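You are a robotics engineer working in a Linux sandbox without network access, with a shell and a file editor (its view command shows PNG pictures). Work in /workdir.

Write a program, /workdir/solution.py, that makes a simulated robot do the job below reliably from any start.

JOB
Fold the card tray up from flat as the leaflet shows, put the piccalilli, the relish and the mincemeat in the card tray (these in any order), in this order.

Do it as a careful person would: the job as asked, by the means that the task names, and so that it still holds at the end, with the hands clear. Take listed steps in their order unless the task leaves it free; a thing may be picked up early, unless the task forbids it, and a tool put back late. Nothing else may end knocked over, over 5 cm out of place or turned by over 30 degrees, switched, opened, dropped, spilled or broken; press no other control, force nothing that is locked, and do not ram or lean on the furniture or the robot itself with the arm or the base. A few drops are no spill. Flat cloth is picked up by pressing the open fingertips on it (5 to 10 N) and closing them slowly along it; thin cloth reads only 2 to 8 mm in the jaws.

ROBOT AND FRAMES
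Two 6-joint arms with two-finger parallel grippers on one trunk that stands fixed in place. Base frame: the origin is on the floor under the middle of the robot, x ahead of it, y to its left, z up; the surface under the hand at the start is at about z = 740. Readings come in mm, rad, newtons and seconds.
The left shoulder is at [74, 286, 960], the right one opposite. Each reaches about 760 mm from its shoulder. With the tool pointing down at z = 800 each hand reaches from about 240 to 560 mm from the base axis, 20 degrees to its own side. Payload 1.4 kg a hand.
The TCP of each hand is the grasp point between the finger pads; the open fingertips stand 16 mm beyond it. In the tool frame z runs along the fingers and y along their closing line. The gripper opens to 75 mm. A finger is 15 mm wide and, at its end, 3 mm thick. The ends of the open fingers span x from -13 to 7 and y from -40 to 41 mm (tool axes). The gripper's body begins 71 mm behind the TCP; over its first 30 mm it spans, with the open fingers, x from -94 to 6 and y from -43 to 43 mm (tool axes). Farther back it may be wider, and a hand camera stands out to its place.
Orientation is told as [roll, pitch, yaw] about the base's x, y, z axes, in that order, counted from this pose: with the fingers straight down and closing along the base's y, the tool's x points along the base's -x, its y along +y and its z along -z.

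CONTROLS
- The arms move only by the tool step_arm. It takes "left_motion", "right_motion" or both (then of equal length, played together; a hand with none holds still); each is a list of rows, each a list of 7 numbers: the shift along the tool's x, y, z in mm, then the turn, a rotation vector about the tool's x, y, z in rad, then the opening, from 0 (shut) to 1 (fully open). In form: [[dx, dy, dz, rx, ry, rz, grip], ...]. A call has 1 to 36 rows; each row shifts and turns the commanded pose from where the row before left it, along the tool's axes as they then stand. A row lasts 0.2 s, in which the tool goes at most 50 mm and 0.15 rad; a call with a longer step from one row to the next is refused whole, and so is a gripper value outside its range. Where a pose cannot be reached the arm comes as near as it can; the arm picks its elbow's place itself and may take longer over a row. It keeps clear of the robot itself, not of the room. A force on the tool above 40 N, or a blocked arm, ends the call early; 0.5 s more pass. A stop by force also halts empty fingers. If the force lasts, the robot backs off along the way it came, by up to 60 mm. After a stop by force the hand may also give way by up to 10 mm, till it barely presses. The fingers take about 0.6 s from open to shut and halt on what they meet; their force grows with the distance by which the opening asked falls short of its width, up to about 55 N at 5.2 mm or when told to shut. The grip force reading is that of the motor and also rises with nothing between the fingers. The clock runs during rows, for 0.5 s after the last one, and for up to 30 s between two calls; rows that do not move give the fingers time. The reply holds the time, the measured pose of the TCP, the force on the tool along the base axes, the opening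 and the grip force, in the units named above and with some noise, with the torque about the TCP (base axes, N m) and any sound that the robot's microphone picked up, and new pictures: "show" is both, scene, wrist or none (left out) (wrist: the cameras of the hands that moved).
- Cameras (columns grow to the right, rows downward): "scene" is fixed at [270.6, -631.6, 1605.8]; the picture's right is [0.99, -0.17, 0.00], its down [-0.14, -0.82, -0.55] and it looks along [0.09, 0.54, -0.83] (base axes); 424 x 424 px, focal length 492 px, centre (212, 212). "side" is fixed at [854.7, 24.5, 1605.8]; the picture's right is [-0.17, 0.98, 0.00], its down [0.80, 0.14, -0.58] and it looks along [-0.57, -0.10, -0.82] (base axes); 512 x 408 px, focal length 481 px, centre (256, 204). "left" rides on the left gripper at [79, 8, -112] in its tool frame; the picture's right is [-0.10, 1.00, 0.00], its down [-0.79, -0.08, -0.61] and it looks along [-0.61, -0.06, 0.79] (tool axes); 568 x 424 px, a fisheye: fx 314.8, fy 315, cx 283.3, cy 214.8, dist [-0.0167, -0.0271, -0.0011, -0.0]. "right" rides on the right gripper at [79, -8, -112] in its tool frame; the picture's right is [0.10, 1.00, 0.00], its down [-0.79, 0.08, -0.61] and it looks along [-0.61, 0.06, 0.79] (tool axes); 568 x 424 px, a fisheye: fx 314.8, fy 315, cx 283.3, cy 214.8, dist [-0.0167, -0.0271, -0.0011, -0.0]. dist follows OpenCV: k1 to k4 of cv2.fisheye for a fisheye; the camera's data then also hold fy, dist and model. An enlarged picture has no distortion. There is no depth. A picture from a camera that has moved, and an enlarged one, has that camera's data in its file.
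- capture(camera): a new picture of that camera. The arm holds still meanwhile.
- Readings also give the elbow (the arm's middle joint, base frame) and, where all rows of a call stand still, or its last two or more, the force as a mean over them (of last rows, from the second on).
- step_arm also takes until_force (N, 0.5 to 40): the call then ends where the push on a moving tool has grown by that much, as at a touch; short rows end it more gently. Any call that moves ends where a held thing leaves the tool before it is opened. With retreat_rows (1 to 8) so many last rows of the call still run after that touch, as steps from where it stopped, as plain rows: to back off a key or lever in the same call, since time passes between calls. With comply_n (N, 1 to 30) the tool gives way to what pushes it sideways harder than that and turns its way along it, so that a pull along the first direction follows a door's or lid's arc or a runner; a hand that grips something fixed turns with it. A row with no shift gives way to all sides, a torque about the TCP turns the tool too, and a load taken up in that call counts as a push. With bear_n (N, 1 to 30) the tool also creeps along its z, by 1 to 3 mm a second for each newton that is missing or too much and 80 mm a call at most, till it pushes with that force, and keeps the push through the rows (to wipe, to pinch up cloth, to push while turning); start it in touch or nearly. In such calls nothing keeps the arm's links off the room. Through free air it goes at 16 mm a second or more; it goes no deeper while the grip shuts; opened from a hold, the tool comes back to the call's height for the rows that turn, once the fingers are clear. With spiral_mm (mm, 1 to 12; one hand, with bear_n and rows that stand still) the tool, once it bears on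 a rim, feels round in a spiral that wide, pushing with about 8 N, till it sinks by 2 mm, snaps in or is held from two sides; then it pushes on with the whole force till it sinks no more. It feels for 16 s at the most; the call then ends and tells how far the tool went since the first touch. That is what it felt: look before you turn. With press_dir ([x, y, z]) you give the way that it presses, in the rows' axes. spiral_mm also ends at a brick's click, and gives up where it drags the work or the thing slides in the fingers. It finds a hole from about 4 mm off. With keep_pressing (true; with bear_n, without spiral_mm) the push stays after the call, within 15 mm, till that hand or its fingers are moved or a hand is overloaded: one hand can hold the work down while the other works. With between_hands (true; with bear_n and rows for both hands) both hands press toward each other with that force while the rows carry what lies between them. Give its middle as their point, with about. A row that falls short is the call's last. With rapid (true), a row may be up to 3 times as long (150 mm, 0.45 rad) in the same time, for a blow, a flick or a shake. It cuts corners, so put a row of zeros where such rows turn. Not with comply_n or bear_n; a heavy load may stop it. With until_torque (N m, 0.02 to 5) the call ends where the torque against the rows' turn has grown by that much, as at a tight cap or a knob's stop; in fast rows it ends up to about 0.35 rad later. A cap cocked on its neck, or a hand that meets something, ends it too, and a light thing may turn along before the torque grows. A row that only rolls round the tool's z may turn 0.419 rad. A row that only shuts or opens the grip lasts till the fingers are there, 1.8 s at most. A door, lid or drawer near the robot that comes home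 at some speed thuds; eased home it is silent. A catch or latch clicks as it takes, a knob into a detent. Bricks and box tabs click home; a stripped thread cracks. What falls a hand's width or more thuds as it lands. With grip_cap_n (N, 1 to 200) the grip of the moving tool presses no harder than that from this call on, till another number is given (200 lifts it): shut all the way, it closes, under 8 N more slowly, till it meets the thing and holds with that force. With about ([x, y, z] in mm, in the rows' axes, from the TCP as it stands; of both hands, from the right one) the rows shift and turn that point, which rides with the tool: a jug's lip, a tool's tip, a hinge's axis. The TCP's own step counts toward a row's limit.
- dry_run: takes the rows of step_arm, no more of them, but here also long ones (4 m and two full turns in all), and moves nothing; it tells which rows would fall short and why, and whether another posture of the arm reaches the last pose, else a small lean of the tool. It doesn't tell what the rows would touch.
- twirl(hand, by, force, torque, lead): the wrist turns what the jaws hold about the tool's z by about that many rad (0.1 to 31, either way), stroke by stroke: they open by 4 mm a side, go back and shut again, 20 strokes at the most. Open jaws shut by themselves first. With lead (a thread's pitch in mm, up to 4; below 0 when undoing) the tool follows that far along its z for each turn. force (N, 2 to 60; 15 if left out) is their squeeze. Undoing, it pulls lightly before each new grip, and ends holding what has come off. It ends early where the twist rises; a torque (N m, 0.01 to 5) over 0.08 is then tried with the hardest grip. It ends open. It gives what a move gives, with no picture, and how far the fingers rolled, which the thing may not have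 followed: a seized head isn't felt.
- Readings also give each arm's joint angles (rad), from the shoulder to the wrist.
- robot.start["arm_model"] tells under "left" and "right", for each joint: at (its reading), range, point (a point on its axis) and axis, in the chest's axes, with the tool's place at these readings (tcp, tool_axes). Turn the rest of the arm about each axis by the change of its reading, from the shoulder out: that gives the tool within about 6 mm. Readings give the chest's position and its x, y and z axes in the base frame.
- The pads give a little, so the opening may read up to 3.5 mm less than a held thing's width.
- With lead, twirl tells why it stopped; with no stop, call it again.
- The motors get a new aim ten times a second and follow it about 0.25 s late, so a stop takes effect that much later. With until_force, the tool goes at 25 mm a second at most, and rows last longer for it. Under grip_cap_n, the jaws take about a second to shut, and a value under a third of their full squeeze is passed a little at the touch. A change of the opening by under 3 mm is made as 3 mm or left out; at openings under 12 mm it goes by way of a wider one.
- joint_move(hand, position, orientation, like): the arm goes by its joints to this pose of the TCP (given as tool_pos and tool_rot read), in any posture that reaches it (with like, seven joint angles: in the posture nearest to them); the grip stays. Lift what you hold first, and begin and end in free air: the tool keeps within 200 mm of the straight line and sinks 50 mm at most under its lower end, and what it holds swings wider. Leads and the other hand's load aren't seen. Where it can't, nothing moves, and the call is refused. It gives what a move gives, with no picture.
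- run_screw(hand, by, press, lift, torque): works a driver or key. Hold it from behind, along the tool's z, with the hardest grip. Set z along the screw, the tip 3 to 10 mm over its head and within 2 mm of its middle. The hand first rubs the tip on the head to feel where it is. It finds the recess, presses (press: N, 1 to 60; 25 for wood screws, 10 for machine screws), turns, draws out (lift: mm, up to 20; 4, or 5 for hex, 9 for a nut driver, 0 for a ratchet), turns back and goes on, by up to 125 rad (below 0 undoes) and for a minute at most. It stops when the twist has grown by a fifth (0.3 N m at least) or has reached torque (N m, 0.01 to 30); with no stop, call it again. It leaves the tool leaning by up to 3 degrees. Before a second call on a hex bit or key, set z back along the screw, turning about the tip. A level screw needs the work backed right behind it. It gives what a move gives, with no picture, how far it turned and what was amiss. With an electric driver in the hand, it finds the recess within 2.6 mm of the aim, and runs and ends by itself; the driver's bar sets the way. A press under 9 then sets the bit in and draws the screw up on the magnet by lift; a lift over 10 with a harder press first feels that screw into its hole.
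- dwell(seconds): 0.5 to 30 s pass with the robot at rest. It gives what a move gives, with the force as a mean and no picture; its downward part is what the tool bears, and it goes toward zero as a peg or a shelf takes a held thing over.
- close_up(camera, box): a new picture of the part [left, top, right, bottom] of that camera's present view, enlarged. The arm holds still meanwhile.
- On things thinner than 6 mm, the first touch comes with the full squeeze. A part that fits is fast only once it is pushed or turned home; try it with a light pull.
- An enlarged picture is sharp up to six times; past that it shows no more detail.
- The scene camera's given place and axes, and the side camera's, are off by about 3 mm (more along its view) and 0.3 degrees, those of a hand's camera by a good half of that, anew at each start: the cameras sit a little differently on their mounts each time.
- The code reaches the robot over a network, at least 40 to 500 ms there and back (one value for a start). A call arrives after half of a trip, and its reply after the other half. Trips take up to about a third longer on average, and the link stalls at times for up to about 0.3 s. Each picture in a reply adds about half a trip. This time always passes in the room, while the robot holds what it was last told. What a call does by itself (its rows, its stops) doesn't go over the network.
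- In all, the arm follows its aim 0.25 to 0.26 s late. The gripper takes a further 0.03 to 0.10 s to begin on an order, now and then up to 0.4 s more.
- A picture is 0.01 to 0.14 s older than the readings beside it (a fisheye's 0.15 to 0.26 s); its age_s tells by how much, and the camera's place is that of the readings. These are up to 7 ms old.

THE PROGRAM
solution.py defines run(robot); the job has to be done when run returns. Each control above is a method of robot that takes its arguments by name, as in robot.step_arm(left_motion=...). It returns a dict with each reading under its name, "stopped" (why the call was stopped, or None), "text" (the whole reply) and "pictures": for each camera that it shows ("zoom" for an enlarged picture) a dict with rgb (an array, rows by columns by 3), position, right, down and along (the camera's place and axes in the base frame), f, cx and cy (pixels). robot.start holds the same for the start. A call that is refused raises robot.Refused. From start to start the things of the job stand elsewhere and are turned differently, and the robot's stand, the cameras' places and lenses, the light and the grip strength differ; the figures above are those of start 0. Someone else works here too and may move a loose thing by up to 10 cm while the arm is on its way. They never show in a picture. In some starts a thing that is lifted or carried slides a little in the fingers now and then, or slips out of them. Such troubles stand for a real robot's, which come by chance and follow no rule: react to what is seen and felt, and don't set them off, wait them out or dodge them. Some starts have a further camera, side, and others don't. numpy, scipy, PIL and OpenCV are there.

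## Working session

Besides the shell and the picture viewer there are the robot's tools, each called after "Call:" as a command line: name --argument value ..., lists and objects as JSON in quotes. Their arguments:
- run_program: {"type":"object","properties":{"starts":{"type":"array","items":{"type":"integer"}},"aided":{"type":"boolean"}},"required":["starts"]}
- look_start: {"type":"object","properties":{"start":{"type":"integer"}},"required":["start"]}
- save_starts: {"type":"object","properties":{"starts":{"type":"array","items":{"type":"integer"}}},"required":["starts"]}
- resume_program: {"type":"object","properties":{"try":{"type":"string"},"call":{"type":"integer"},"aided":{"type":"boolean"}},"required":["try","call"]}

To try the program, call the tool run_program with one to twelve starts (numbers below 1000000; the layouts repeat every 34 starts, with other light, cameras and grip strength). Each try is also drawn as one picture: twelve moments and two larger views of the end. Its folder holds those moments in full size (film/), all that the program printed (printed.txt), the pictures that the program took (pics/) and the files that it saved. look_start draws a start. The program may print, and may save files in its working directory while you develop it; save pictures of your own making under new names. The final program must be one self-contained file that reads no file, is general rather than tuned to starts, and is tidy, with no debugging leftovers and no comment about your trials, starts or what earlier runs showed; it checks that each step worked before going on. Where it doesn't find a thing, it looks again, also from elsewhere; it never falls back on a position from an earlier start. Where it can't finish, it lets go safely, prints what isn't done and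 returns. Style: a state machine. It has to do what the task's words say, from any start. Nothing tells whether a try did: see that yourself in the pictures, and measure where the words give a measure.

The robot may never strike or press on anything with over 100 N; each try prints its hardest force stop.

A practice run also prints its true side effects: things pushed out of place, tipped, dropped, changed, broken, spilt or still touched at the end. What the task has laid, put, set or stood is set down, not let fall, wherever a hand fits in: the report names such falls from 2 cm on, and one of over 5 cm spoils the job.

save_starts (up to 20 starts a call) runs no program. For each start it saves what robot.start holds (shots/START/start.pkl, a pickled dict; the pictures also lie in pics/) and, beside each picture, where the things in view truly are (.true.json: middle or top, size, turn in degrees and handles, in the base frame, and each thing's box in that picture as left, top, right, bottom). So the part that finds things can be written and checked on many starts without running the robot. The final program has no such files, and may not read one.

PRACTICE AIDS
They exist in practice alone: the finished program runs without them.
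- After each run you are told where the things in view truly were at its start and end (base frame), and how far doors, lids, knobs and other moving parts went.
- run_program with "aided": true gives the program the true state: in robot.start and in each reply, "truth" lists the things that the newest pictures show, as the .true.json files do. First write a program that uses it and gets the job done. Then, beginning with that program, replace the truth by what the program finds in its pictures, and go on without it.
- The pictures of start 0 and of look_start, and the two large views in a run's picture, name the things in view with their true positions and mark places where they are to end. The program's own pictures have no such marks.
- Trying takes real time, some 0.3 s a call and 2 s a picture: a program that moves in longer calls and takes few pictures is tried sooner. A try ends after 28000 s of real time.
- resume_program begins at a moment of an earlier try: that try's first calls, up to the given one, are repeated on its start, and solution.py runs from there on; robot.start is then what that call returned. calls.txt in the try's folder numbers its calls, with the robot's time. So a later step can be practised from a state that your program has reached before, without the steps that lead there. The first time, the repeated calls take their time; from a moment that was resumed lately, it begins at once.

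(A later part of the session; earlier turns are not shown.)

```bash
cd /workdir; cat src/40_tray.py src/50_vision.py
```

```text
# -------------------------------------------------------------------------- tray

CARD = 3.0                                  # thickness; the hinges lie in its middle
HALF_WIDTH, HALF_LENGTH = 56.5, 113.3       # of the base
WALL_HEIGHT, WALL_END = 48.5, 110.0         # of a long wall; the ears hinge on its ends
OUTER, TOP, INNER = 48.0, 6.8, 46.1         # the three panels of an end
BLANK_WIDTH = HALF_WIDTH + WALL_HEIGHT      # half sizes of the flat blank
BLANK_LENGTH = HALF_LENGTH + OUTER + TOP + INNER
JAR_RADIUS, JAR_HEIGHT, LID_RADIUS, LABEL_RADIUS = 26.0, 70.0, 22.5, 17.0


def box(a0, a1, b0, b1):
    return [(a0, b0), (a1, b0), (a1, b1), (a0, b1)]


def sample_outline(corners, step=5.0):
    """Points along a counter-clockwise outline, and the outward normals there."""
    points, normals = [], []
    for a, b in zip(np.array(corners, float), np.roll(corners, -1, 0)):
        length = norm(b - a)
        along = (b - a) / length
        for t in np.linspace(2.5, length - 2.5, int(length / step)):
            points.append(a + t * along)
            normals.append((along[1], -along[0]))
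    return np.array(points), np.array(normals)


def split_outline(corners, step=30.0):
    """The outline with its long sides split, as a fisheye bends them."""
    sides = zip(np.array(corners, float), np.roll(corners, -1, 0))
    return np.vstack([np.linspace(a, b, int(norm(b - a) / step) + 1, endpoint=False) for a, b in sides])


EAR_SHAPE = [(3.5, 0), (46, 0), (44.5, 27), (30.5, 52), (7.5, 52), (3.5, 48)]
END_SHAPES = [box(-58.3, 58.3, 0, OUTER), box(-54, 54, 0, TOP), [(-54, 0), (54, 0), (51.3, INNER), (-51.3, INNER)]]
SHAPES = ([box(-HALF_WIDTH, HALF_WIDTH, -HALF_LENGTH, HALF_LENGTH)]
          + [box(0, WALL_HEIGHT, -WALL_END, WALL_END), EAR_SHAPE, EAR_SHAPE] * 2 + END_SHAPES * 2)
OUTLINES = [split_outline(shape) for shape in SHAPES]


def edge_samples():
    """Panel, place and normal of points on the panels' edges, leaving out the tabs."""
    rows = []
    for panel, shape in enumerate(SHAPES):
        for point, normal in zip(*sample_outline(shape)):
            if not (shape is END_SHAPES[2] and normal[1] > 0.9 and 18 < abs(point[0]) < 42):
                rows.append([panel, *point, *normal])
    rows = np.array(rows)
    return rows[:, 0].astype(int), rows[:, 1:3], rows[:, 3:5]


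EDGE_PANELS, EDGE_POINTS, EDGE_NORMALS = edge_samples()

# A tray is told by 15 numbers: x, y and yaw of its frame, and its hinges (0 flat, 90 folded).
POSE = [0, 1, 2]
WALL = {1: 3, -1: 4}
EAR = {(1, 1): 5, (1, -1): 6, (-1, 1): 7, (-1, -1): 8}      # by end and side
CHAIN = {1: [9, 10, 11], -1: [12, 13, 14]}                  # outer, top and inner hinge


class Tray:
    def __init__(self, values):
        self.values = np.array(values, float)

    @classmethod
    def flat(cls, frame):
        return cls([frame.x, frame.y, frame.yaw] + [0] * 12)

    @property
    def frame(self):
        return Frame(*self.values[POSE])

    def wall(self, side):
        return self.values[WALL[side]]

    def ear(self, end, side):
        return self.values[EAR[end, side]]

    def outer(self, end):
        return self.values[CHAIN[end][0]]

    def flap(self, end):
        """Angle between the table and the last panel of an end."""
        return self.values[CHAIN[end]].sum()

    def but(self, index, value):
        values = self.values.copy()
        values[index] = value
        return Tray(values)

    def panels(self):
        """For each panel: its origin, its two axes and the normal of its inner face."""
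        x, y, z = np.eye(3)
        panels = [(z * CARD / 2, x, y, z)]
        for side in SIGNS:
            c, s = cos_sin(self.wall(side))
            hinge, up, inward = vec(side * HALF_WIDTH, 0, CARD / 2), side * c * x + s * z, c * z - side * s * x
            panels.append((hinge, up, y, inward))
            for end in SIGNS:
                c, s = cos_sin(self.ear(end, side))
                panels.append((hinge + end * WALL_END * y, up, end * c * y + s * inward, c * inward - end * s * y))
        for end in SIGNS:
            hinge = vec(0, end * HALF_LENGTH, CARD / 2)
            for length, angle in zip((OUTER, TOP, INNER), np.cumsum(self.values[CHAIN[end]])):
                c, s = cos_sin(angle)
                panels.append((hinge, x, end * c * y + s * z, c * z - end * s * y))
                hinge = hinge + length * panels[-1][2]
        panels = np.array(panels) @ self.frame.axes.T
        panels[:, 0] += self.frame.origin
        return panels

    def faces(self, eye):
        """The panels as they are seen from `eye`: each by the face that looks that way."""
        panels = self.panels()
        facing = np.sign(((eye - panels[:, 0]) * panels[:, 3]).sum(1))
        panels[:, 0] += facing[:, None] * panels[:, 3] * CARD / 2
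        return panels

    def edges(self, eye):
        """The edge samples in the base frame, and their outward normals."""
        faces = self.faces(eye)[EDGE_PANELS]
        span = faces[:, 1:3]
        return (faces[:, 0] + np.einsum("nk,nki->ni", EDGE_POINTS, span),
                np.einsum("nk,nki->ni", EDGE_NORMALS, span))

    def polygons(self, eye):
        return [face[0] + outline @ face[1:3] for face, outline in zip(self.faces(eye), OUTLINES)]


# ------------------------------------------------------------------------ vision

def disc(radius):
    return cv2.getStructuringElement(cv2.MORPH_ELLIPSE, (2 * radius + 1, 2 * radius + 1))


def sample(image, pixels, outside=0.0):
    """Values of an image between its pixels; `pixels` has rows and columns of points."""
    pixels = np.asarray(pixels, np.float32) - 0.5
    return cv2.remap(image.astype(np.float32), pixels[..., 0], pixels[..., 1], cv2.INTER_LINEAR,
                     borderMode=cv2.BORDER_CONSTANT, borderValue=outside)


class View:
    """A picture of a hand's camera, sorted into green card, bare table and the robot's dark parts."""

    def __init__(self, picture, joints, calibration):
        self.joints, self.calibration = joints, calibration
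        self.focal, self.centre = vec(picture["f"], picture["fy"]), vec(picture["cx"], picture["cy"])
        self.distortion = np.r_[np.asarray(picture["dist"], float)[::-1], 1.0]
        rgb = picture["rgb"].astype(np.float32)
        self.contrast, self.blue = rgb[..., 1] - rgb[..., 0], rgb[..., 2] + 4
        smooth = cv2.GaussianBlur(rgb, (0, 0), 0.8) + 4
        green, pale = np.log(smooth[..., 1] / smooth[..., 0]), np.log(smooth[..., 2] / smooth[..., 1])
        red, light = pale - 1.3 * green, smooth.mean(2)
        woody = (red < 0.03) & (pale < -0.25) & (green < -0.08)
        woody &= light >= (np.median(light[woody]) if woody.any() else 0)
        red, pale, light = (a - np.median(a[woody]) if woody.any() else a for a in (red, pale, np.log(light)))
        self.card = green > 0.12
        self.table = (abs(red) < 0.11) & (pale > -0.25) & (pale < 0.12) & (light > -1.2)
        dark = ((light < -1.2) | ((light < -0.6) & (pale > 0.15))) & ~self.card
        self.hidden = cv2.dilate(cv2.morphologyEx(dark.astype(np.uint8), cv2.MORPH_OPEN, disc(3)), disc(2)) > 0
        self.evidence = np.where(self.card, 1, np.where(self.hidden, 0, -1)).astype(np.float32)

    def camera(self):
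        return self.calibration.camera(self.joints)

    def project(self, points, camera=None):
        place, axes = camera or self.camera()
        p = (points - place) @ axes
        radius = np.hypot(p[..., 0], p[..., 1]) + 1e-9
        angle = np.minimum(np.arctan2(radius, p[..., 2]), 1.3)
        scale = angle * np.polyval(self.distortion, angle**2) / radius
        return self.centre + self.focal * p[..., :2] * scale[..., None]

    def silhouette(self, tray, camera):
        mask = np.zeros(self.card.shape, np.uint8)
        polygons = tray.polygons(camera[0])
        corners = np.round((self.project(np.vstack(polygons), camera) - 0.5) * 16).astype(np.int32)
        for polygon in np.split(corners, np.cumsum([len(p) for p in polygons])[:-1]):
            cv2.fillPoly(mask, [polygon], 1, shift=4)
        return mask

    def find_edges(self, tray, camera, reach):
        """Where the tray's silhouette is seen: its edge samples, their pixels and the normals there."""
        points, normals = tray.edges(camera[0])
        pixels = self.project(points, camera)
        ahead = self.project(points + np.cross(normals, tray.panels()[EDGE_PANELS, 3]), camera) - pixels
        out = np.c_[ahead[:, 1], -ahead[:, 0]] / (norm(ahead)[:, None] + 1e-9)
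        out *= np.sign(((self.project(points + normals, camera) - pixels) * out).sum(1))[:, None]
        steps = np.arange(-reach - 3, reach + 3.01, 0.5)
        lines = pixels[:, None] + steps[None, :, None] * out[:, None]
        mask = cv2.morphologyEx(self.silhouette(tray, camera), cv2.MORPH_CLOSE, disc(2))
        near = sample(mask, pixels[:, None] + vec(-3, 2.5, 5)[None, :, None] * out[:, None])
        on_rim = (near[:, 0] > 0.9) & (near[:, 1:].max(1) < 0.1)
        contrast, evidence = sample(self.contrast, lines), sample(self.evidence, lines)
        fall = (contrast[:, 4:-8] - contrast[:, 8:-4]) * ((evidence[:, :-12] > 0.9) & (evidence[:, 12:] < -0.9))
        rows, best = np.arange(len(fall)), np.clip(fall.argmax(1), 1, fall.shape[1] - 2)
        before, peak, after = (fall[rows, best + k] for k in (-1, 0, 1))
        offset = steps[6 + best] + 0.5 * np.clip(0.5 * (before - after) / (before - 2 * peak + after - 1e-6), -1, 1)
        found = on_rim & (peak > 3) & (before > 0) & (after > 0)
        return np.flatnonzero(found), (pixels + offset[:, None] * out)[found], out[found]


def nudged(camera, change):
    return camera[0] + change[:3], from_rotvec(change[3:]) @ camera[1]


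def fit_edges(views, tray, tray_spread, camera_spread, reaches):
    """Fit the tray's numbers and the cameras' poses, each within its spread, to the silhouettes.

    Gives the tray, the cameras, the fit's Jacobian and the misfits in pixels.
    """
    free = np.flatnonzero(tray_spread)
    spread = np.r_[tray_spread[free], np.tile(camera_spread, len(views))]
    cameras = [view.camera() for view in views]

    def unpack(x):
        changes = x[len(free):].reshape(-1, 6)
        return tray.but(free, tray.values[free] + x[:len(free)]), list(map(nudged, cameras, changes))

    def misfits(x):
        now, poses = unpack(x)
        return np.concatenate([((view.project(now.edges(pose[0])[0][index], pose) - pixels) * out).sum(1)
                               for view, pose, (index, pixels, out) in zip(views, poses, edges)])

    def residuals(x, soft):
        e = misfits(x)
        return np.r_[np.sign(e) * soft * np.sqrt(np.log1p((e / soft)**2)), x / spread]

    x = np.zeros(len(spread))
    for reach in reaches:
        now, poses = unpack(x)
        edges = [view.find_edges(now, pose, reach) for view, pose in zip(views, poses)]
        fit = least_squares(residuals, x, x_scale=spread, args=(max(0.7, reach / 5),), max_nfev=8)
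        x = fit.x
    return (*unpack(x), fit.jac, misfits(x))


def table_grid(xs, ys, height):
    x, y = np.meshgrid(xs, ys, indexing="ij")
    return np.stack([x, y, np.full_like(x, TABLE + height, float)], -1)


def blank_template(yaw, cell):
    """+1 on the flat blank and -1 in a band round it, with the blank's middle in the centre."""
    half = int(260 / cell)
    mask = np.zeros((2 * half + 1, 2 * half + 1), np.uint8)
    for polygon in Tray.flat(Frame(yaw=yaw)).polygons(vec(0, 0, 2 * TABLE)):
        cv2.fillPoly(mask, [np.round(polygon[:, 1::-1] / cell + half).astype(np.int32)], 1)
    return 2 * mask.astype(np.float32) - cv2.dilate(mask, disc(int(24 / cell)))


def match_blank(view, yaws, cell=6.0):
    """The share of the blank that is seen, and its frame, where it best matches the view."""
    xs, ys = np.arange(-60, 1000, cell), np.arange(-800, 800, cell)
    evidence = sample(view.evidence, view.project(table_grid(xs, ys, CARD)))
    matches = []
    for yaw in yaws:
        template = blank_template(yaw, cell)
        _, score, _, (j, i) = cv2.minMaxLoc(cv2.matchTemplate(evidence, template, cv2.TM_CCORR))
        half = len(template) // 2
        matches.append((score / abs(template).sum(), Frame(xs[i + half], ys[j + half], yaw)))
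    return max(matches, key=lambda match: match[0])


@dataclass
class Sighting:
    """A camera's pose in the frame of the flat blank, and the weights of its errors."""
    view: View
    place: np.ndarray
    axes: np.ndarray
    weights: np.ndarray


def sight_blank(view, frame):
    """Measure the camera's pose from the outline of the flat blank; None if too little shows."""
    spread = vec(40, 40, 40, 0.12, 0.12, 0.12)
    _, [(place, axes)], jac, misfits = fit_edges([view], Tray.flat(frame), np.zeros(15), spread, (20, 12, 6, 3, 3))
    if len(misfits) < 55 or np.median(abs(misfits)) > 0.6:
        return None
    covariance = np.linalg.inv(jac.T @ jac) + np.diag(vec(0.7, 0.7, 0.7, 0.0025, 0.0025, 0.0025)**2)
    weights = np.linalg.inv(np.linalg.cholesky(covariance))
    return Sighting(view, frame.from_base(place), frame.axes.T @ axes, weights)


def calibrate(calibrations, batches):
    """Fit both arms' errors to batches [(frame of the blank, sightings)]; gives the fitted frames."""
    spread = np.tile(Calibration.SPREAD, 2)

    def apply(x):
        for sign, values in zip(SIGNS, x[:30].reshape(2, 15)):
            calibrations[sign].values = values.copy()
        return [Frame(*pose) for pose in x[30:].reshape(-1, 3)]

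    def residuals(x):
        errors = []
        for frame, (_, sightings) in zip(apply(x), batches):
            for seen in sightings:
                place, axes = seen.view.camera()
                turn = to_rotvec(axes @ (frame.axes @ seen.axes).T)
                errors.append(seen.weights @ np.r_[place - frame.to_base(seen.place), turn])
        return np.concatenate(errors + [x[:30] / spread])

    start = np.concatenate([calibrations[s].values for s in SIGNS] + [(f.x, f.y, f.yaw) for f, _ in batches])
    scale = np.r_[spread, np.tile((10, 10, 2), len(batches))]
    return apply(least_squares(residuals, start, x_scale=scale, loss="soft_l1", f_scale=2.5, max_nfev=30).x)


def find_blank(views):
    """The flat blank's frame and the sightings of it, from views that may be badly calibrated."""
    share, frame = max((match_blank(view, np.arange(-90, 90, 6)) for view in views), key=lambda m: m[0])
    if share < 0.5:
        return None, []
    sightings = []
    for view in views:
        share, own = match_blank(view, frame.yaw + np.arange(-12, 13, 3))
        if share > 0.35 and norm(own.origin - frame.origin) < 110:
            sightings.append(sight_blank(view, own))
    return frame, [seen for seen in sightings if seen]


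# The states that an end goes through: flat, flap up by either hinge, creased, half rolled, rolled.
CHAIN_STATES = ((0, 0, 0), (0, 0, 30), (0, 0, 62), (0, 55, 0), (45, 0, 62), (45, 45, 23), (75, 60, 60), (90, 85, 94))


def fit_tray(views, expected):
    """The tray that explains the views best, and the share of its silhouette that is seen as card.

    What the silhouettes do not tell stays as expected.
    """
    cameras = [view.camera() for view in views]

    def masks(tray):
        return [view.silhouette(tray, camera) for view, camera in zip(views, cameras)]

    def score(tray):
        seen = sum(cv2.mean(view.evidence, mask)[0] * cv2.countNonZero(mask) for view, mask in zip(views, masks(tray)))
        return seen / len(views) - abs(tray.values - expected.values)[3:].sum()

    def climb(tray, moves, scales):
        best = score(tray)
        for scale in scales:
            for move in moves * 2:
                for step in (scale * move, -scale * move):
                    while (better := score(Tray(tray.values + step))) > best:
                        tray, best = Tray(tray.values + step), better
        return tray

    unit = np.eye(15)
    shifts = [unit[0], unit[1], 0.4 * unit[2]]
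    bends = [2 * unit[k] for k in range(3, 15)]
    bends += [2 * (unit[a] - unit[b]) for chain in CHAIN.values() for a, b in itertools.combinations(chain, 2)]
    choices = ([(index, range(0, 91, 15)) for index in (*WALL.values(), *EAR.values())]
               + [(chain, CHAIN_STATES) for chain in CHAIN.values()])
    tray = climb(expected, shifts, (24, 8, 3))
    for scales in ((6, 3), (1.5,)):
        for index, values in choices:
            tray = max([tray] + [tray.but(index, value) for value in values], key=score)
        tray = climb(tray, shifts + bends, scales)
    spread = vec(8, 8, 3, *[8] * 12)
    tray = fit_edges(views, tray, spread, vec(1, 1, 1, 0.004, 0.004, 0.004), (6, 3))[0]
    inside = np.concatenate([view.evidence[mask > 0] for view, mask in zip(views, masks(tray))])
    return tray, (inside > 0).sum() / max(1, (inside != 0).sum())


def find_lids(view, xs, ys, floor=0.0):
    """The round white labels on jars that stand on `floor`: rows of x, y and contrast."""
    grid = table_grid(xs, ys, floor + JAR_HEIGHT)
    pixels = view.project(grid)
    blue = cv2.GaussianBlur(sample(np.log(view.blue), pixels), (0, 0), 0.7)
    usable = sample(~view.hidden & ~view.card, pixels) > 0.9
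    cell = xs[1] - xs[0]

    def at(image, radius, angle):
        shift = np.float32([[1, 0, 0], [0, 1, 0]])
        shift[:, 2] = -radius / cell * cos_sin(angle)[::-1]
        return cv2.warpAffine(image, shift, image.shape[::-1], borderMode=cv2.BORDER_REPLICATE)

    steps = np.sort([at(blue, LABEL_RADIUS - 3, a) - at(blue, LABEL_RADIUS + 2.5, a) for a in range(0, 360, 22)], 0)
    score = np.where(cv2.blur(usable.astype(np.float32), (15, 15)) > 0.7, steps[1:5].mean(0), 0)
    peaks = np.argwhere((score > 0.12) & (score == ndimage.maximum_filter(score, int(30 / cell))))
    return [(*centre_of_label(view, grid[i, j]), score[i, j]) for i, j in peaks]


def centre_of_label(view, guess):
    """The middle of a lid's label, from its rim all round."""
    rays = np.array([[*cos_sin(a), 0] for a in range(0, 360, 12)])
    radii = LABEL_RADIUS + np.arange(-5, 5.01, 0.5)
    blue = sample(view.blue, view.project(guess + rays[:, None] * radii[None, :, None]))
    rim = radii[2 + (blue[:, :-4] - blue[:, 4:]).argmax(1)]
    fit = least_squares(lambda x: rays[:, :2] @ x[:2] + x[2] - rim, vec(0, 0, LABEL_RADIUS), loss="soft_l1")
    return guess[:2] + fit.x[:2]


def find_jars(views, xs, ys, floor=0.0):
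    """Places of jars, the surest first, each with the sum of its contrasts in the views."""
    lids = np.array([lid for view in views for lid in find_lids(view, xs, ys, floor)]).reshape(-1, 3)
    jars = []
    while len(lids):
        near = norm(lids[:, None, :2] - lids[None, :, :2]) < 14
        best = (near @ lids[:, 2]).argmax()
        group = lids[near[best]]
        jars.append((np.average(group[:, :2], 0, group[:, 2]), group[:, 2].sum()))
        lids = lids[norm(lids[:, :2] - jars[-1][0]) > 40]
    return jars


class Room:
    """Where the table is bare, and how high whatever stands behind that may be."""
    CELL = 4.0
    XS, YS = np.arange(100, 860, CELL), np.arange(-720, 720, CELL)

    def __init__(self, views, blank, jars):
        grid = table_grid(self.XS, self.YS, 0)
        bare = np.zeros(grid.shape[:2], np.uint8)
        for view in views:
            seen = (sample(view.table, view.project(grid)) > 0.5).astype(np.uint8)
            bare |= cv2.morphologyEx(seen, cv2.MORPH_OPEN, disc(2))
        for polygon in Tray.flat(blank).polygons(vec(0, 0, 2 * TABLE)):
            cv2.fillPoly(bare, [np.round(self.cells(polygon)[::-1].T).astype(np.int32)], 1)
        for jar in jars:
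            bare[norm(grid[..., :2] - jar) < JAR_RADIUS + 8] = 1
        bare = ndimage.binary_fill_holes(cv2.morphologyEx(bare, cv2.MORPH_CLOSE, disc(6)))
        parts = ndimage.label(ndimage.binary_opening(bare, disc(5)))[0]
        bare = parts == parts[tuple(np.round(self.cells(blank.origin)).astype(int))]
        self.inset = self.CELL * (ndimage.distance_transform_edt(bare) - ndimage.distance_transform_edt(~bare))
        behind = ~bare & np.maximum.accumulate(bare, 0)
        self.gap = self.CELL * ndimage.distance_transform_edt(~behind)
        self.height = np.minimum(350, 2.2 * self.CELL * np.cumsum(behind, 0))

    def cells(self, points):
        points = np.asarray(points, float)
        return np.array([points[..., 0] - self.XS[0], points[..., 1] - self.YS[0]]) / self.CELL

    def read(self, layer, points):
        return ndimage.map_coordinates(layer, self.cells(np.atleast_2d(points)), order=1, mode="nearest")

    def support(self, points):
        """How far the points lie within the bare table."""
        return self.read(self.inset, points)

    def clearance(self, points):
        """About how far the points are from what stands behind the bare table."""
        points = np.atleast_2d(points)
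        above = points[:, 2] - TABLE - self.read(self.height, points)
        return self.read(self.gap, points) + 0.4 * above
```

```bash
cd /workdir; cat src/60_folding.py src/70_moving.py
```

```text
# ----------------------------------------------------------------------- folding
#
# Each step begins and ends with both hands above the tray, and `arms.frame` is the
# tray's frame.  The hand on an end's side works on that end while the other holds
# the tray down.  Card springs back, so every crease is bent well beyond its place.

CARRIER, PINCHER = 1, -1        # one hand tips the blank up by a flap, the other takes a long wall


def above(sign, axes=DOWN, opening=None):
    return Way((0, sign * 220, 140), axes, opening)


def along_flap(end, angle, twist=0):
    """Tool axes with the fingers in the plane of a panel that rises outward at `angle`."""
    return rot_x(end * (angle - 90)) @ rot_y(twist) @ DOWN


def pad(side, opening, x=0):
    """The tool point at the end of one finger."""
    return vec(x, side * opening / 2, 16)


def at_end(end, y, z, axes, opening, rows=3, tip=None, push=None):
    """A waypoint on the tray's middle line; `y` and the first part of `push` count outward."""
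    return Way((0, end * y, z), axes, opening, rows, tip, push and (0, end * push[0], push[1]))


def on_flap(end, angle, opening=0, rows=3, depth=28, outer=0, push=None):
    """The fingertips `depth` down the flap, which stands at `angle` on an outer wall at `outer`."""
    y, z = (vec(HALF_LENGTH, CARD / 2) + (OUTER + TOP / 2) * cos_sin(outer)
            + (INNER + TOP / 2 - depth) * cos_sin(angle))
    return at_end(end, y, z, along_flap(end, angle), opening, rows, push=push)


def check_pinch(arms, sign, what):
    if not 0.8 < arms.width(sign) < 8:
        raise Trouble(f"the pinch missed the {what}")


class Hold:
    """Shut fingertips that press on the card and keep the tray in place."""

    def __init__(self, arms, sign, at, axes, force):
        self.sign, self.force = sign, force
        arms.move({sign: [Way((*at, 110), axes, 0)]})
        self.spot = arms.land({sign: Way((*at, CARD), axes, 0)})[sign]
        arms.move({sign: [self.brace(0, 2)]})

    def brace(self, push, rows=3):
        """A waypoint that also pushes toward the other hand."""
        return Way(self.spot, rows=rows, force=(0, -self.sign * push, -self.force))

    def release(self):
        return [Way(self.spot, rows=2), Way(self.spot + vec(0, 0, 110)), above(self.sign)]


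def pry_flap(arms, end, push=12):
    """Lift the flap at an end off the table, by the friction of a pad that pushes on its edge."""
    opening = 42

    def work(y, z, tilt, force=None, rows=3):
        return at_end(end, y, z, rot_x(end * tilt) @ DOWN, opening, rows, pad(end, opening, 1), force)

    def hold(outward, down, rows):
        return Way(spot, rows=rows, force=(0, end * outward, -down))

    def arc(angle, rows):
        (c, s), radius = cos_sin(angle), np.interp(angle, (15, 50), (50, 47))
        inward, upward = np.interp(angle, (25, 60), (push, 7)), np.interp(angle, (0, 15, 60), (1, 1.5, 2))
        return work(edge - radius + radius * c, table + radius * s, np.interp(angle, (0, 20, 70), (-6, 8, 0)),
                    (-inward * c - upward * s, upward * c - inward * s), rows)

    arms.move({end: [at_end(end, 200, 110, DOWN, opening)], -end: [at_end(end, -95, 110, DOWN, 0)]})
    landed = arms.land({end: work(BLANK_LENGTH + 7, 0, -6), -end: at_end(end, -95, CARD, DOWN, 0)})
    spot, (_, y, table) = landed[-end], landed[end]
    arms.move({end: [work(end * y, table, -6, (0, -6), 2), work(BLANK_LENGTH, table, -6, (-push, -6), 5), wait()],
               -end: [hold(0, 20, 2), hold(0.8 * push, 22, 5), wait()]})
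    edge = end * arms.where(end)[1]
    if edge < BLANK_LENGTH - 12:
        raise Trouble("the fingertip missed the flap's edge")
    arms.move({end: [arc(a, 3) for a in (7, 15, 25, 35, 45)] + [arc(a, 2) for a in (60, 75, 88)] + [wait()],
               -end: [wait(6), hold(5, 20, 9), hold(2, 20, 6)]})
    arms.move({end: [work(edge - 19, 42, 0), work(edge + 8, 42, 0), work(edge, 110, 0), above(end)],
               -end: [hold(0, 18, 3), wait(3), Way(spot, rows=2), Way(spot + vec(0, 0, 60)), above(-end)]})


def crease_flap(arms, end):
    """Scoop a slightly raised flap into the jaws and bend it, so that it stays up as a handle."""
    def scoop(y, z, opening):
        return at_end(end, y, z, along_flap(end, 50), opening, tip=pad(end, opening))

    arms.move({end: [scoop(235, 60, 70), scoop(232, 9, 70), scoop(196, 8, 70), scoop(192, 10, 30),
                     on_flap(end, 50), wait()], -end: [above(-end)]})
    check_pinch(arms, end, "flap")
    arms.move({end: [on_flap(end, a) for a in (70, 90, 112)] + [wait()] + [on_flap(end, a) for a in (90, 62)]
               + [on_flap(end, 62, 36), wait(1), on_flap(end, 62, 36, depth=-30), above(end)]})


def on_wall(side, angle, hinge=None, opening=0, rows=3, depth=26, below=0, y=-15, **push):
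    """The pincher's tips `depth` down a long wall that leaves its hinge (x, z) at `angle`."""
    (x, z), (c, s), out = hinge or (side * HALF_WIDTH, CARD / 2), cos_sin(angle), WALL_HEIGHT - depth
    at = (x + side * (out * c + below * s), y + PINCHER * (out - 18.5) * tan(20), z + out * s - below * c)
    return Way(at, rot_y(side * (90 - angle)) @ rot_x(-20 * PINCHER) @ across(PINCHER), opening, rows, **push)


def raise_wall(arms, tray, side, home):
    """Tip the blank up by a flap, pinch a long wall in the air, lay the blank down at `home` and bend the wall in."""
    roll, twist, angle = (-52, 0, 78) if side > 0 else (26, -30, 48)
    pivot = vec(-side * (BLANK_WIDTH if tray.wall(-side) < 30 else HALF_WIDTH + 0.5), 0, 0)

    def rolled(point, part):
        return pivot + rot_y(roll * part) @ (point - pivot)

    def handle(depth=28, opening=0, part=0.0, rows=3):
        at = vec(*on_flap(CARRIER, 60, depth=depth).at) + vec((28 - depth) * tan(twist), 0, 0)
        return Way(rolled(at, part) + vec(0, 0, 2 * (part > 0)),
                   rot_y(roll * part) @ along_flap(CARRIER, 60, twist), opening, rows)

    def hinge(part):
        return tuple(rolled(vec(side * HALF_WIDTH, 0, CARD / 2), part)[::2])

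    def let_go_of_handle(part):
        return [handle(opening=36, part=part), wait(1), handle(-12, 36, part), Way((0, CARRIER * 260, 170), DOWN)]

    arms.move({CARRIER: [handle(-30, 36), handle(0, 36), handle(28, 36), handle(rows=4), wait()],
               PINCHER: [above(PINCHER, across(PINCHER), 70)]})
    check_pinch(arms, CARRIER, "flap")
    below = 30 * cos_sin(angle - abs(roll) - tray.wall(side))[1]
    near = on_wall(side, angle, hinge(1), 70, depth=-35, below=below)
    arms.move({CARRIER: [handle(part=k / 4) for k in (1, 2, 3, 4)] + [wait(1)]})
    arms.move({PINCHER: [near, on_wall(side, angle, hinge(1), 70, below=below),
                         on_wall(side, angle, hinge(1), rows=6), wait()]})
    if not 0.8 < arms.width(PINCHER) < 8:
        arms.move({PINCHER: [wait(3, 70), near, above(PINCHER, across(PINCHER))]})
        arms.move({CARRIER: [handle(part=k / 4) for k in (3, 2, 1, 0)] + let_go_of_handle(0)})
        raise Trouble("the pinch missed the long wall")
    arms.move({CARRIER: let_go_of_handle(1)})
    arms.frame = home
    down = [on_wall(side, angle + (95 - angle) * k / 4, hinge(1 - k / 4), torque=(0, -side * 50 * k, 0))
            for k in (1, 2, 3, 4)]
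    over = [on_wall(side, a, rows=4, force=(0, 0, -4), torque=(0, -side * 220, 0)) for a in (115, 134)]
    arms.move({PINCHER: down + over + [wait(), on_wall(side, 110), on_wall(side, 80), wait(3, 30),
                                       on_wall(side, 80, opening=30, depth=-40), above(PINCHER, across(PINCHER))]})


def press_wall(arms, side, goal=150):
    """With one fingertip on the tray's floor, close the other over a long wall and hold it bent in."""
    def anchored(slant, opening, lean, rows=3, push=None, x=0, z=0):
        axes = rot_y(-side * lean) @ rot_x(-PINCHER * slant) @ across(PINCHER)
        return Way((side * x, -15, CARD + 4 * cos_sin(lean)[1] + z), axes, opening, rows,
                   pad(-side * PINCHER, opening, 7), push and (-side * push[0], 0, -push[1]))

    (c, s), (lean_c, lean_s) = cos_sin(180 - goal), cos_sin(35)
    shut = (CARD / 2 - 1.5 * CARD * c + HALF_WIDTH * s) / (lean_s * c + lean_c * s)
    slant = arms.roomiest((10, 14, 18, 22), lambda a: {PINCHER: [anchored(a, shut, 35, push=(3, 23))]})

    def way(*args, **kwargs):
        return anchored(slant, *args, **kwargs)

    arms.move({CARRIER: [Way((0, CARRIER * 260, 170), DOWN)],
               PINCHER: [way(FULL, 3, x=22, z=110), way(FULL, 3, x=22, z=40), way(FULL, 3, x=14, z=16),
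                         way(FULL, 3, 2, z=9), way(FULL, 4, z=-9), wait(1)]})
    arms.move({PINCHER: [way(FULL, 6, 2, (0, 18)), way(71, 20, 3, (2, 20)), way(61, 30, 3, (3, 20)),
                         way(46, 35, 4, (3, 21)), wait(1), way(shut, 35, 6, (3, 23)), wait(4)]})
    arms.dwell(12)
    arms.move({PINCHER: [way(46, 35, 3, (0, 18)), way(62, 28, 3, (0, 18)), way(FULL, 12, 3, (0, 18)),
                         way(FULL, 8, 2, z=4), way(FULL, 5, 2, x=8, z=14), way(FULL, 5, x=14, z=100),
                         above(PINCHER, across(PINCHER))]})


def fold_ear(arms, tray, end, side, top=168):
    """Pinch an ear from above and turn it in about its hinge."""
    def axis(wall):
        return vec(side * cos_sin(wall)[0], 0, cos_sin(wall)[1])

    def ray(angle, wall):
        return vec(0, end, 0) * cos_sin(angle)[0] + axis(wall + 90) * cos_sin(angle)[1]

    def on_ear(lean, angle, opening=0, rows=2, up=0, turn=None, push=0):
        x, z, wall = side * ray(angle if turn is None else turn, lean), -axis(lean), tray.wall(side)
        at = vec(side * HALF_WIDTH, end * WALL_END, CARD / 2) + 36 * ray(angle, wall) + 24 * axis(wall) - up * z
        return Way(at, np.c_[x, np.cross(z, x), z], opening, rows, force=tuple(push * ray(angle + 90, wall)))

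    start = min(tray.ear(end, side), 70) - 3
    first = max(28, start)
    lean = arms.roomiest((86, 89, 92, 95, 98, 101), lambda a: {
        end: [on_ear(a, angle, up=up) for angle in (first, 85, top) for up in (0, 60)]}, enough=6)
    arms.move({end: [above(end, DOWN, 46)]})
    hold = Hold(arms, -end, (-10, -end * 143), DOWN, 14)
    arms.move({end: [on_ear(lean, start, 46, 3, 60, first), on_ear(lean, start, 46, 3, 0, first),
                     on_ear(lean, first, rows=5), wait()]})
    check_pinch(arms, end, "ear")
    arms.move({end: [on_ear(lean, a, push=1.5) for a in np.linspace(first, top, 9)[1:]] + [wait(12)]})
    arms.move({end: [on_ear(lean, a) for a in (140, 120, 100, 88)] + [wait(3, 24), wait(1), on_ear(lean, 88, 24, 3, 60)]})
    arms.move({end: [above(end)], -end: hold.release()})


def hold_floor(arms, end):
    """The hand that does not work on this end presses on the tray's floor, leaning away."""
    return Hold(arms, -end, (-10, -end * 45), rot_x(20 * end) @ DOWN, 17)


def lift_end(arms, end):
    """Stand an outer end wall up by its flap; it springs about half way back."""
    def pinching(outer, angle, opening=0, rows=3, depth=30, pull=0):
        c, s = cos_sin(outer)
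        return on_flap(end, angle, opening, rows, depth, outer, (-pull * s, pull * c))

    arms.move({end: [above(end, DOWN, 36)]})
    hold = hold_floor(arms, end)
    arms.move({end: [pinching(0, 60, 36, depth=-30), pinching(0, 60, 36), pinching(0, 60, rows=4), wait()]})
    check_pinch(arms, end, "flap")
    lifting = [pinching(*angles, pull=3.5) for angles in ((10, 70), (25, 85), (45, 95), (65, 100), (82, 102))]
    arms.move({end: lifting + [wait(4)], -end: [hold.brace(0, 9), hold.brace(2.5, 6)]})
    arms.move({end: [pinching(60, 100), pinching(42, 95), wait(3, 30), wait(1), pinching(42, 95, 30, depth=-25)],
               -end: [hold.brace(0)]})
    arms.move({end: [above(end)], -end: hold.release()})


def roll_end(arms, end):
    """Roll an end's flap in over the ears, and drag it down till its tabs catch in their slots.

    One finger pushes the flap up and over while the other backs the outer wall.
    """
    def backing(y, z, lean, opening, inward=0, down=0):
        return at_end(end, y, z, along_flap(end, 90 - lean), opening, 3, pad(end, opening), (-inward, -down))

    def astride(z, opening, down=0):
        return [at_end(end, HALF_LENGTH - 1, z, DOWN, opening, push=(-1, -down)), wait()]

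    wall = HALF_LENGTH + 3.7
    arms.move({end: [above(end, DOWN, 47)]})
    hold = hold_floor(arms, end)
    arms.move({end: [backing(215, 95, 45, 47), backing(215, 34, 45, 47), backing(175, 34, 45, 47, 2),
                     backing(142, 34, 45, 47, 3), backing(124, 34, 42, 47, 3, 1), backing(wall, 35, 35, 44, 2.5, 2),
                     wait(1), backing(wall, 36, 18, 38, 2.5, 3), backing(wall, 36, 0, 31, 2.5, 3), wait(1)],
               -end: [wait(12), hold.brace(2, 6)]})
    arms.move({end: [way for z, opening in ((30, 25), (25, 20), (22, 15), (22, 12))
                     for way in (backing(wall, z, 0, opening, 2, 6), wait(1))]})
    for station in ((36, 12), (33, 9), (29, 9, 6), (25, 9, 10), (20, 9, 14), (15, 9, 14)):
        arms.move({end: astride(*station)})
    arms.move({end: astride(18, 30) + astride(90, 30) + [above(end)]})
    arms.move({-end: hold.release()})


def press_end(arms, end):
    """Press on top of a rolled end till its tabs click into their slots."""
    def on_top(z, down=0):
        return [at_end(end, HALF_LENGTH - 4.3, z, DOWN, 0, push=(0, -down)), wait()]

    top = OUTER + CARD
    arms.move({end: on_top(110) + on_top(top + 7) + on_top(top - 3), -end: [above(-end)]})
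    for force in (10, 18, 25):
        arms.move({end: on_top(top, force)})
    arms.move({end: on_top(top + 40) + [above(end)]})


def shift_tray(arms, tray, home):
    """Slide a tray back to `home` by a long wall that stands."""
    side = max(SIGNS, key=lambda s: tray.wall(s) - 15 * s)
    angle = tray.wall(side)
    arms.move({CARRIER: [Way((0, CARRIER * 260, 170), DOWN)],
               PINCHER: [on_wall(side, angle, opening=40, depth=-50), on_wall(side, angle, opening=40),
                         on_wall(side, angle, rows=4), wait()]})
    check_pinch(arms, PINCHER, "long wall")
    arms.frame = home
    arms.move({PINCHER: [on_wall(side, angle, rows=10, depth=24), on_wall(side, angle), wait(3, 30),
                         on_wall(side, angle, opening=30, depth=-50), above(PINCHER, across(PINCHER))]})


# ----------------------------------------------------------------- moving things
#
# These steps work in the base frame, with heights counted from the table.

GRASP_HEIGHT, HOVER = 46.0, 80.0
LOW_CARRY = 14.0                # a jar travels this close to the table where nothing is in its way


def leaned(heading, lean):
    """Tool axes turned by `heading` about the vertical, the hand leaning toward its camera's side."""
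    return rot_z(heading) @ rot_y(-lean) @ DOWN


def choose_home(room):
    """Where to fold: as near the arms' best place as the table's edge and what stands behind allow."""
    corners = [(x, s * y, 0) for x, y in ((-25, HALF_LENGTH), (0, 230)) for s in SIGNS]
    hands = [(x, s * y, z) for x, y, z in ((125, 0, 0), (125, 160, 0), (155, 100, 110), (100, 340, 70)) for s in SIGNS]

    def cost(frame):
        off_table = max(0, 30 - room.support(frame.to_base(corners)).min())
        cramped = max(0, 35 - room.clearance(frame.to_base(hands)).min())
        return 3 * (off_table + cramped) + abs(frame.x - 392) + 0.3 * abs(frame.y + 10) + 4 * abs(frame.yaw + 11)

    return min(itertools.starmap(Frame, itertools.product(range(362, 411, 6), (-40, -25, -10, 10), (-14, -11, -8))),
               key=cost)


def in_the_way(spots, blank, home):
    """Which spots for jars lie where the hands work, or where the blank passes on its way home."""
    spots = np.c_[np.atleast_2d(spots), np.full(len(np.atleast_2d(spots)), TABLE)]
    x, y, _ = home.from_base(spots).T
    blocking = (x < 180) & (abs(y) < 395)
    for part in np.linspace(0, 1, 6):
        x, y, _ = abs(blank.toward(home, part).from_base(spots)).T
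        blocking |= (x < BLANK_WIDTH + 60) & (y < BLANK_LENGTH + 60)
    return blocking


class Mover:
    """Drags the blank and carries jars, clear of the room, the tray and the other jars."""

    def __init__(self, arms, room, tray, other_jars):
        self.arms, self.room, self.tray = arms, room, tray
        arms.frame = Frame()
        card = tray.edges(vec(0, 0, 2 * TABLE))[0]
        self.posts = np.array([(x, y, 3, z) for x, y, z in card if z > TABLE + 8]
                              + [(*jar, JAR_RADIUS, TABLE + JAR_HEIGHT) for jar in other_jars]).reshape(-1, 4)

    def gaps(self, centres, radii):
        """Level and upright gaps between balls and the posts that stand for things on the table."""
        level = norm(centres[:, None, :2] - self.posts[None, :, :2]) - radii[:, None] - self.posts[:, 2]
        return level, (centres[:, 2] - radii)[:, None] - self.posts[:, 3]

    def clearance(self, sign, way):
        """The room that a hand has at a waypoint, to its limits and to everything round it."""
        aim = self.arms.resolve(way, self.arms.aim[sign])
        centres, radii = hand_balls(aim.position, aim.axes, aim.opening)
        return min(self.arms.room(sign, [way]), np.maximum(*self.gaps(centres, radii)).min(initial=np.inf))

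    # ---- the blank

    def plan_drag(self, frames):
        """For each hand a point on the blank and tool axes that serve all along the frames, or None."""
        points = [(x, y) for x in (-85, -40, 0, 40) for y in (40, 95, 145)]
        options = {}
        for sign in SIGNS:
            options[sign] = []
            for (x, y), heading, lean in itertools.product(points, (0, -45, -90), (0, 12)):
                point, axes = vec(x, sign * y, CARD), leaned(sign * heading, lean)
                ways = [Way(frame.to_base(point) - vec(0, 0, TABLE), axes, 0) for frame in frames]
                room = min(self.room.support([way.at for way in ways]).min() - 10,
                           *(self.clearance(sign, way) for way in ways))
                if room > 10:
                    joints = [self.arms.commanded_joints(sign, self.arms.resolve(way, self.arms.aim[sign]))[0]
                              for way in ways]
                    merit = min(room, 25) - lean - abs(heading) / 15 - (abs(x + 20) + abs(y - 120)) / 10
                    options[sign].append((merit, point, axes, joints))
            options[sign].sort(key=lambda option: -option[0])
        pairs = itertools.product(*(options[sign][:30] for sign in SIGNS))
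        for pair in sorted(pairs, key=lambda pair: -pair[0][0] - pair[1][0]):
            (_, a, _, left), (_, b, _, right) = pair
            if norm(a - b) > 130 and min(map(gap_between_arms, left, right)) > 50:
                return {sign: option[1:3] for sign, option in zip(SIGNS, pair)}
        return None

    def drag(self, home):
        """Slide the blank toward `home` under two fingertips."""
        for part in (1, 0.6, 0.3):
            frames = [self.tray.frame.toward(home, part * k / 3) for k in range(4)]
            if plan := self.plan_drag(frames):
                break
        else:
            raise Trouble("the hands cannot both reach the blank")
        paths = {s: [frame.to_base(plan[s][0]) - vec(0, 0, TABLE) for frame in frames] for s in SIGNS}
        self.arms.move({s: [Way(paths[s][0] + vec(0, 0, 130), plan[s][1], 0)] for s in SIGNS})
        landed = self.arms.land({s: Way(paths[s][0], plan[s][1], 0) for s in SIGNS})
        lead = {sign: vec(0, 0, landed[sign][2] - CARD) for sign in SIGNS}

        def pulled(sign, station, rows):
            way = (paths[sign][-1] - paths[sign][0])[:2]
            return Way(paths[sign][station] + lead[sign], rows=rows, force=(*(4.5 * way / max(norm(way), 1)), -10))

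        self.arms.move({s: [pulled(s, k, 5 if k else 3) for k in range(4)] + [wait()] for s in SIGNS})
        for _ in range(3):
            lags = {s: (paths[s][-1] - self.arms.where(s)) * vec(1, 1, 0) for s in SIGNS}
            if max(map(norm, lags.values())) < 3:
                break
            lead = {s: lead[s] + lags[s] * min(1, 12 / max(norm(lags[s]), 1)) for s in SIGNS}
            self.arms.move({s: [pulled(s, -1, 3), wait()] for s in SIGNS})
        ends = {s: vec(*self.arms.where(s)[:2], landed[s][2]) for s in SIGNS}
        self.arms.move({s: [Way(ends[s], rows=2, force=(0, 0, -10)), Way(rows=2), Way(ends[s] + vec(0, 0, 130))]
                        for s in SIGNS})

    # ---- jars

    @staticmethod
    def at_jar(spot, heading, lean, lift=0.0, opening=None, rows=1):
        return Way((*spot, GRASP_HEIGHT + lift), leaned(heading, lean), opening, rows, np.zeros(3))

    def best_heading(self, sign, spot, lean):
        """The heading with the most room for a hand to take or leave a jar at `spot`, or None."""
        def merit(heading):
            room = min(self.clearance(sign, self.at_jar(spot, heading, lean, lift, FULL)) for lift in (0, HOVER))
            return min(room, 25) - abs(heading + 40 * sign) / 30 if room > 8 else -np.inf

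        best, heading = max((merit(sign * heading), sign * heading) for heading in range(-120, 61, 15))
        return heading if best > -np.inf else None

    def grips(self, jar, leans):
        """The ways to take a jar, as hand, heading and lean, the most upright first."""
        for lean, sign in itertools.product(leans, sorted(SIGNS, key=lambda s: -s * jar[1])):
            heading = self.best_heading(sign, jar, lean)
            if heading is not None:
                yield sign, heading, lean

    def plan_parking(self, jar, home):
        """A grip, and the nearest free spot out of the way with the heading to leave the jar there."""
        spots = table_grid(np.arange(240, 620, 15), np.arange(-600, 601, 15), 0).reshape(-1, 3)
        free = (self.room.support(spots) > 55) & (self.room.clearance(spots) > 90)
        free &= self.gaps(spots, np.zeros(len(spots)))[0].min(1, initial=np.inf) > 70
        free &= norm(spots[:, :2] - jar) > 30
        for shift in ((0, 0), (15, 15), (15, -15), (-15, 15), (-15, -15)):
            free &= ~in_the_way(spots[:, :2] + shift, self.tray.frame, home)
        spots = sorted(spots[free, :2], key=lambda spot: norm(spot - jar))
        for sign, heading, lean in self.grips(jar, (0, 12, 24, 36, 48)):
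            for spot in (spot for spot in spots if norm(spot - vec(60, 300 * sign)) < 490 and spot[1] * sign > 0):
                there = self.best_heading(sign, spot, lean)
                if there is not None and self.best_heading(sign, spot, 0) is not None:
                    return (sign, heading, lean), spot, there
        raise Trouble("there is no way to move a jar aside")

    def hover(self, jar, grip):
        """Bring the open hand over a jar; gives where the jar is seen from there, or None."""
        sign, heading, lean = grip
        self.arms.move({sign: [self.at_jar(jar, heading, lean, HOVER + 20, FULL),
                               self.at_jar(jar, heading, lean, HOVER), wait()]})
        xs, ys = (np.arange(c - 70, c + 70, 1.5) for c in jar)
        lids = [vec(x, y) for x, y, score in find_lids(self.arms.picture(sign), xs, ys) if score > 0.25]
        return min(lids, key=lambda lid: norm(lid - jar), default=None)

    def take(self, jar, grip):
        sign, heading, lean = grip
        self.arms.move({sign: [self.at_jar(jar, heading, lean, 45, rows=2), self.at_jar(jar, heading, lean, rows=4),
                               wait(1), wait(4, 40), wait(2, 0)]})
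        if abs(self.arms.width(sign) - 2 * JAR_RADIUS) > 6:
            raise Trouble("the hand did not get the jar")

    def carry(self, grip, start, goal, goal_heading):
        """Carry the held jar along a straight line, rising only over what stands there."""
        sign, heading, lean = grip
        parts = np.linspace(0, 1, int(max(norm(goal - start) / 25, abs(goal_heading - heading) / 6)) + 2)
        stations = [(start + (goal - start) * part, heading + (goal_heading - heading) * part) for part in parts]
        lifts = []
        for spot, turn in stations:
            centres, radii = hand_balls(vec(*spot, TABLE + GRASP_HEIGHT), leaned(turn, lean), 2 * JAR_RADIUS)
            level, upright = self.gaps(np.vstack([centres, (*spot, TABLE + JAR_RADIUS)]), np.r_[radii, JAR_RADIUS])
            lifts.append(max(LOW_CARRY, 16 - upright[level < 22].min(initial=np.inf)))
        lifts = ndimage.maximum_filter1d(lifts, 3, mode="nearest")
        ways = []
        for (spot, turn), before, after in zip(stations, np.r_[0, lifts], lifts):
            ways.append(self.at_jar(spot, turn, lean, after, rows=3 if abs(after - before) > 5 else 1))
        self.arms.move({sign: ways + [wait(1)]}, carrying=True)

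    def set_down(self, grip, spot, heading, floor=0.0):
        sign, _, lean = grip
        self.arms.move({sign: [self.at_jar(spot, heading, lean, floor + 12, rows=3),
                               self.at_jar(spot, heading, lean, floor - 2, rows=4), wait()]}, carrying=True)
        self.arms.move({sign: [self.at_jar(spot, heading, lean, floor), wait(4, 68), wait(1),
                               self.at_jar(spot, heading, lean, HOVER + 20, rows=5)]})
```

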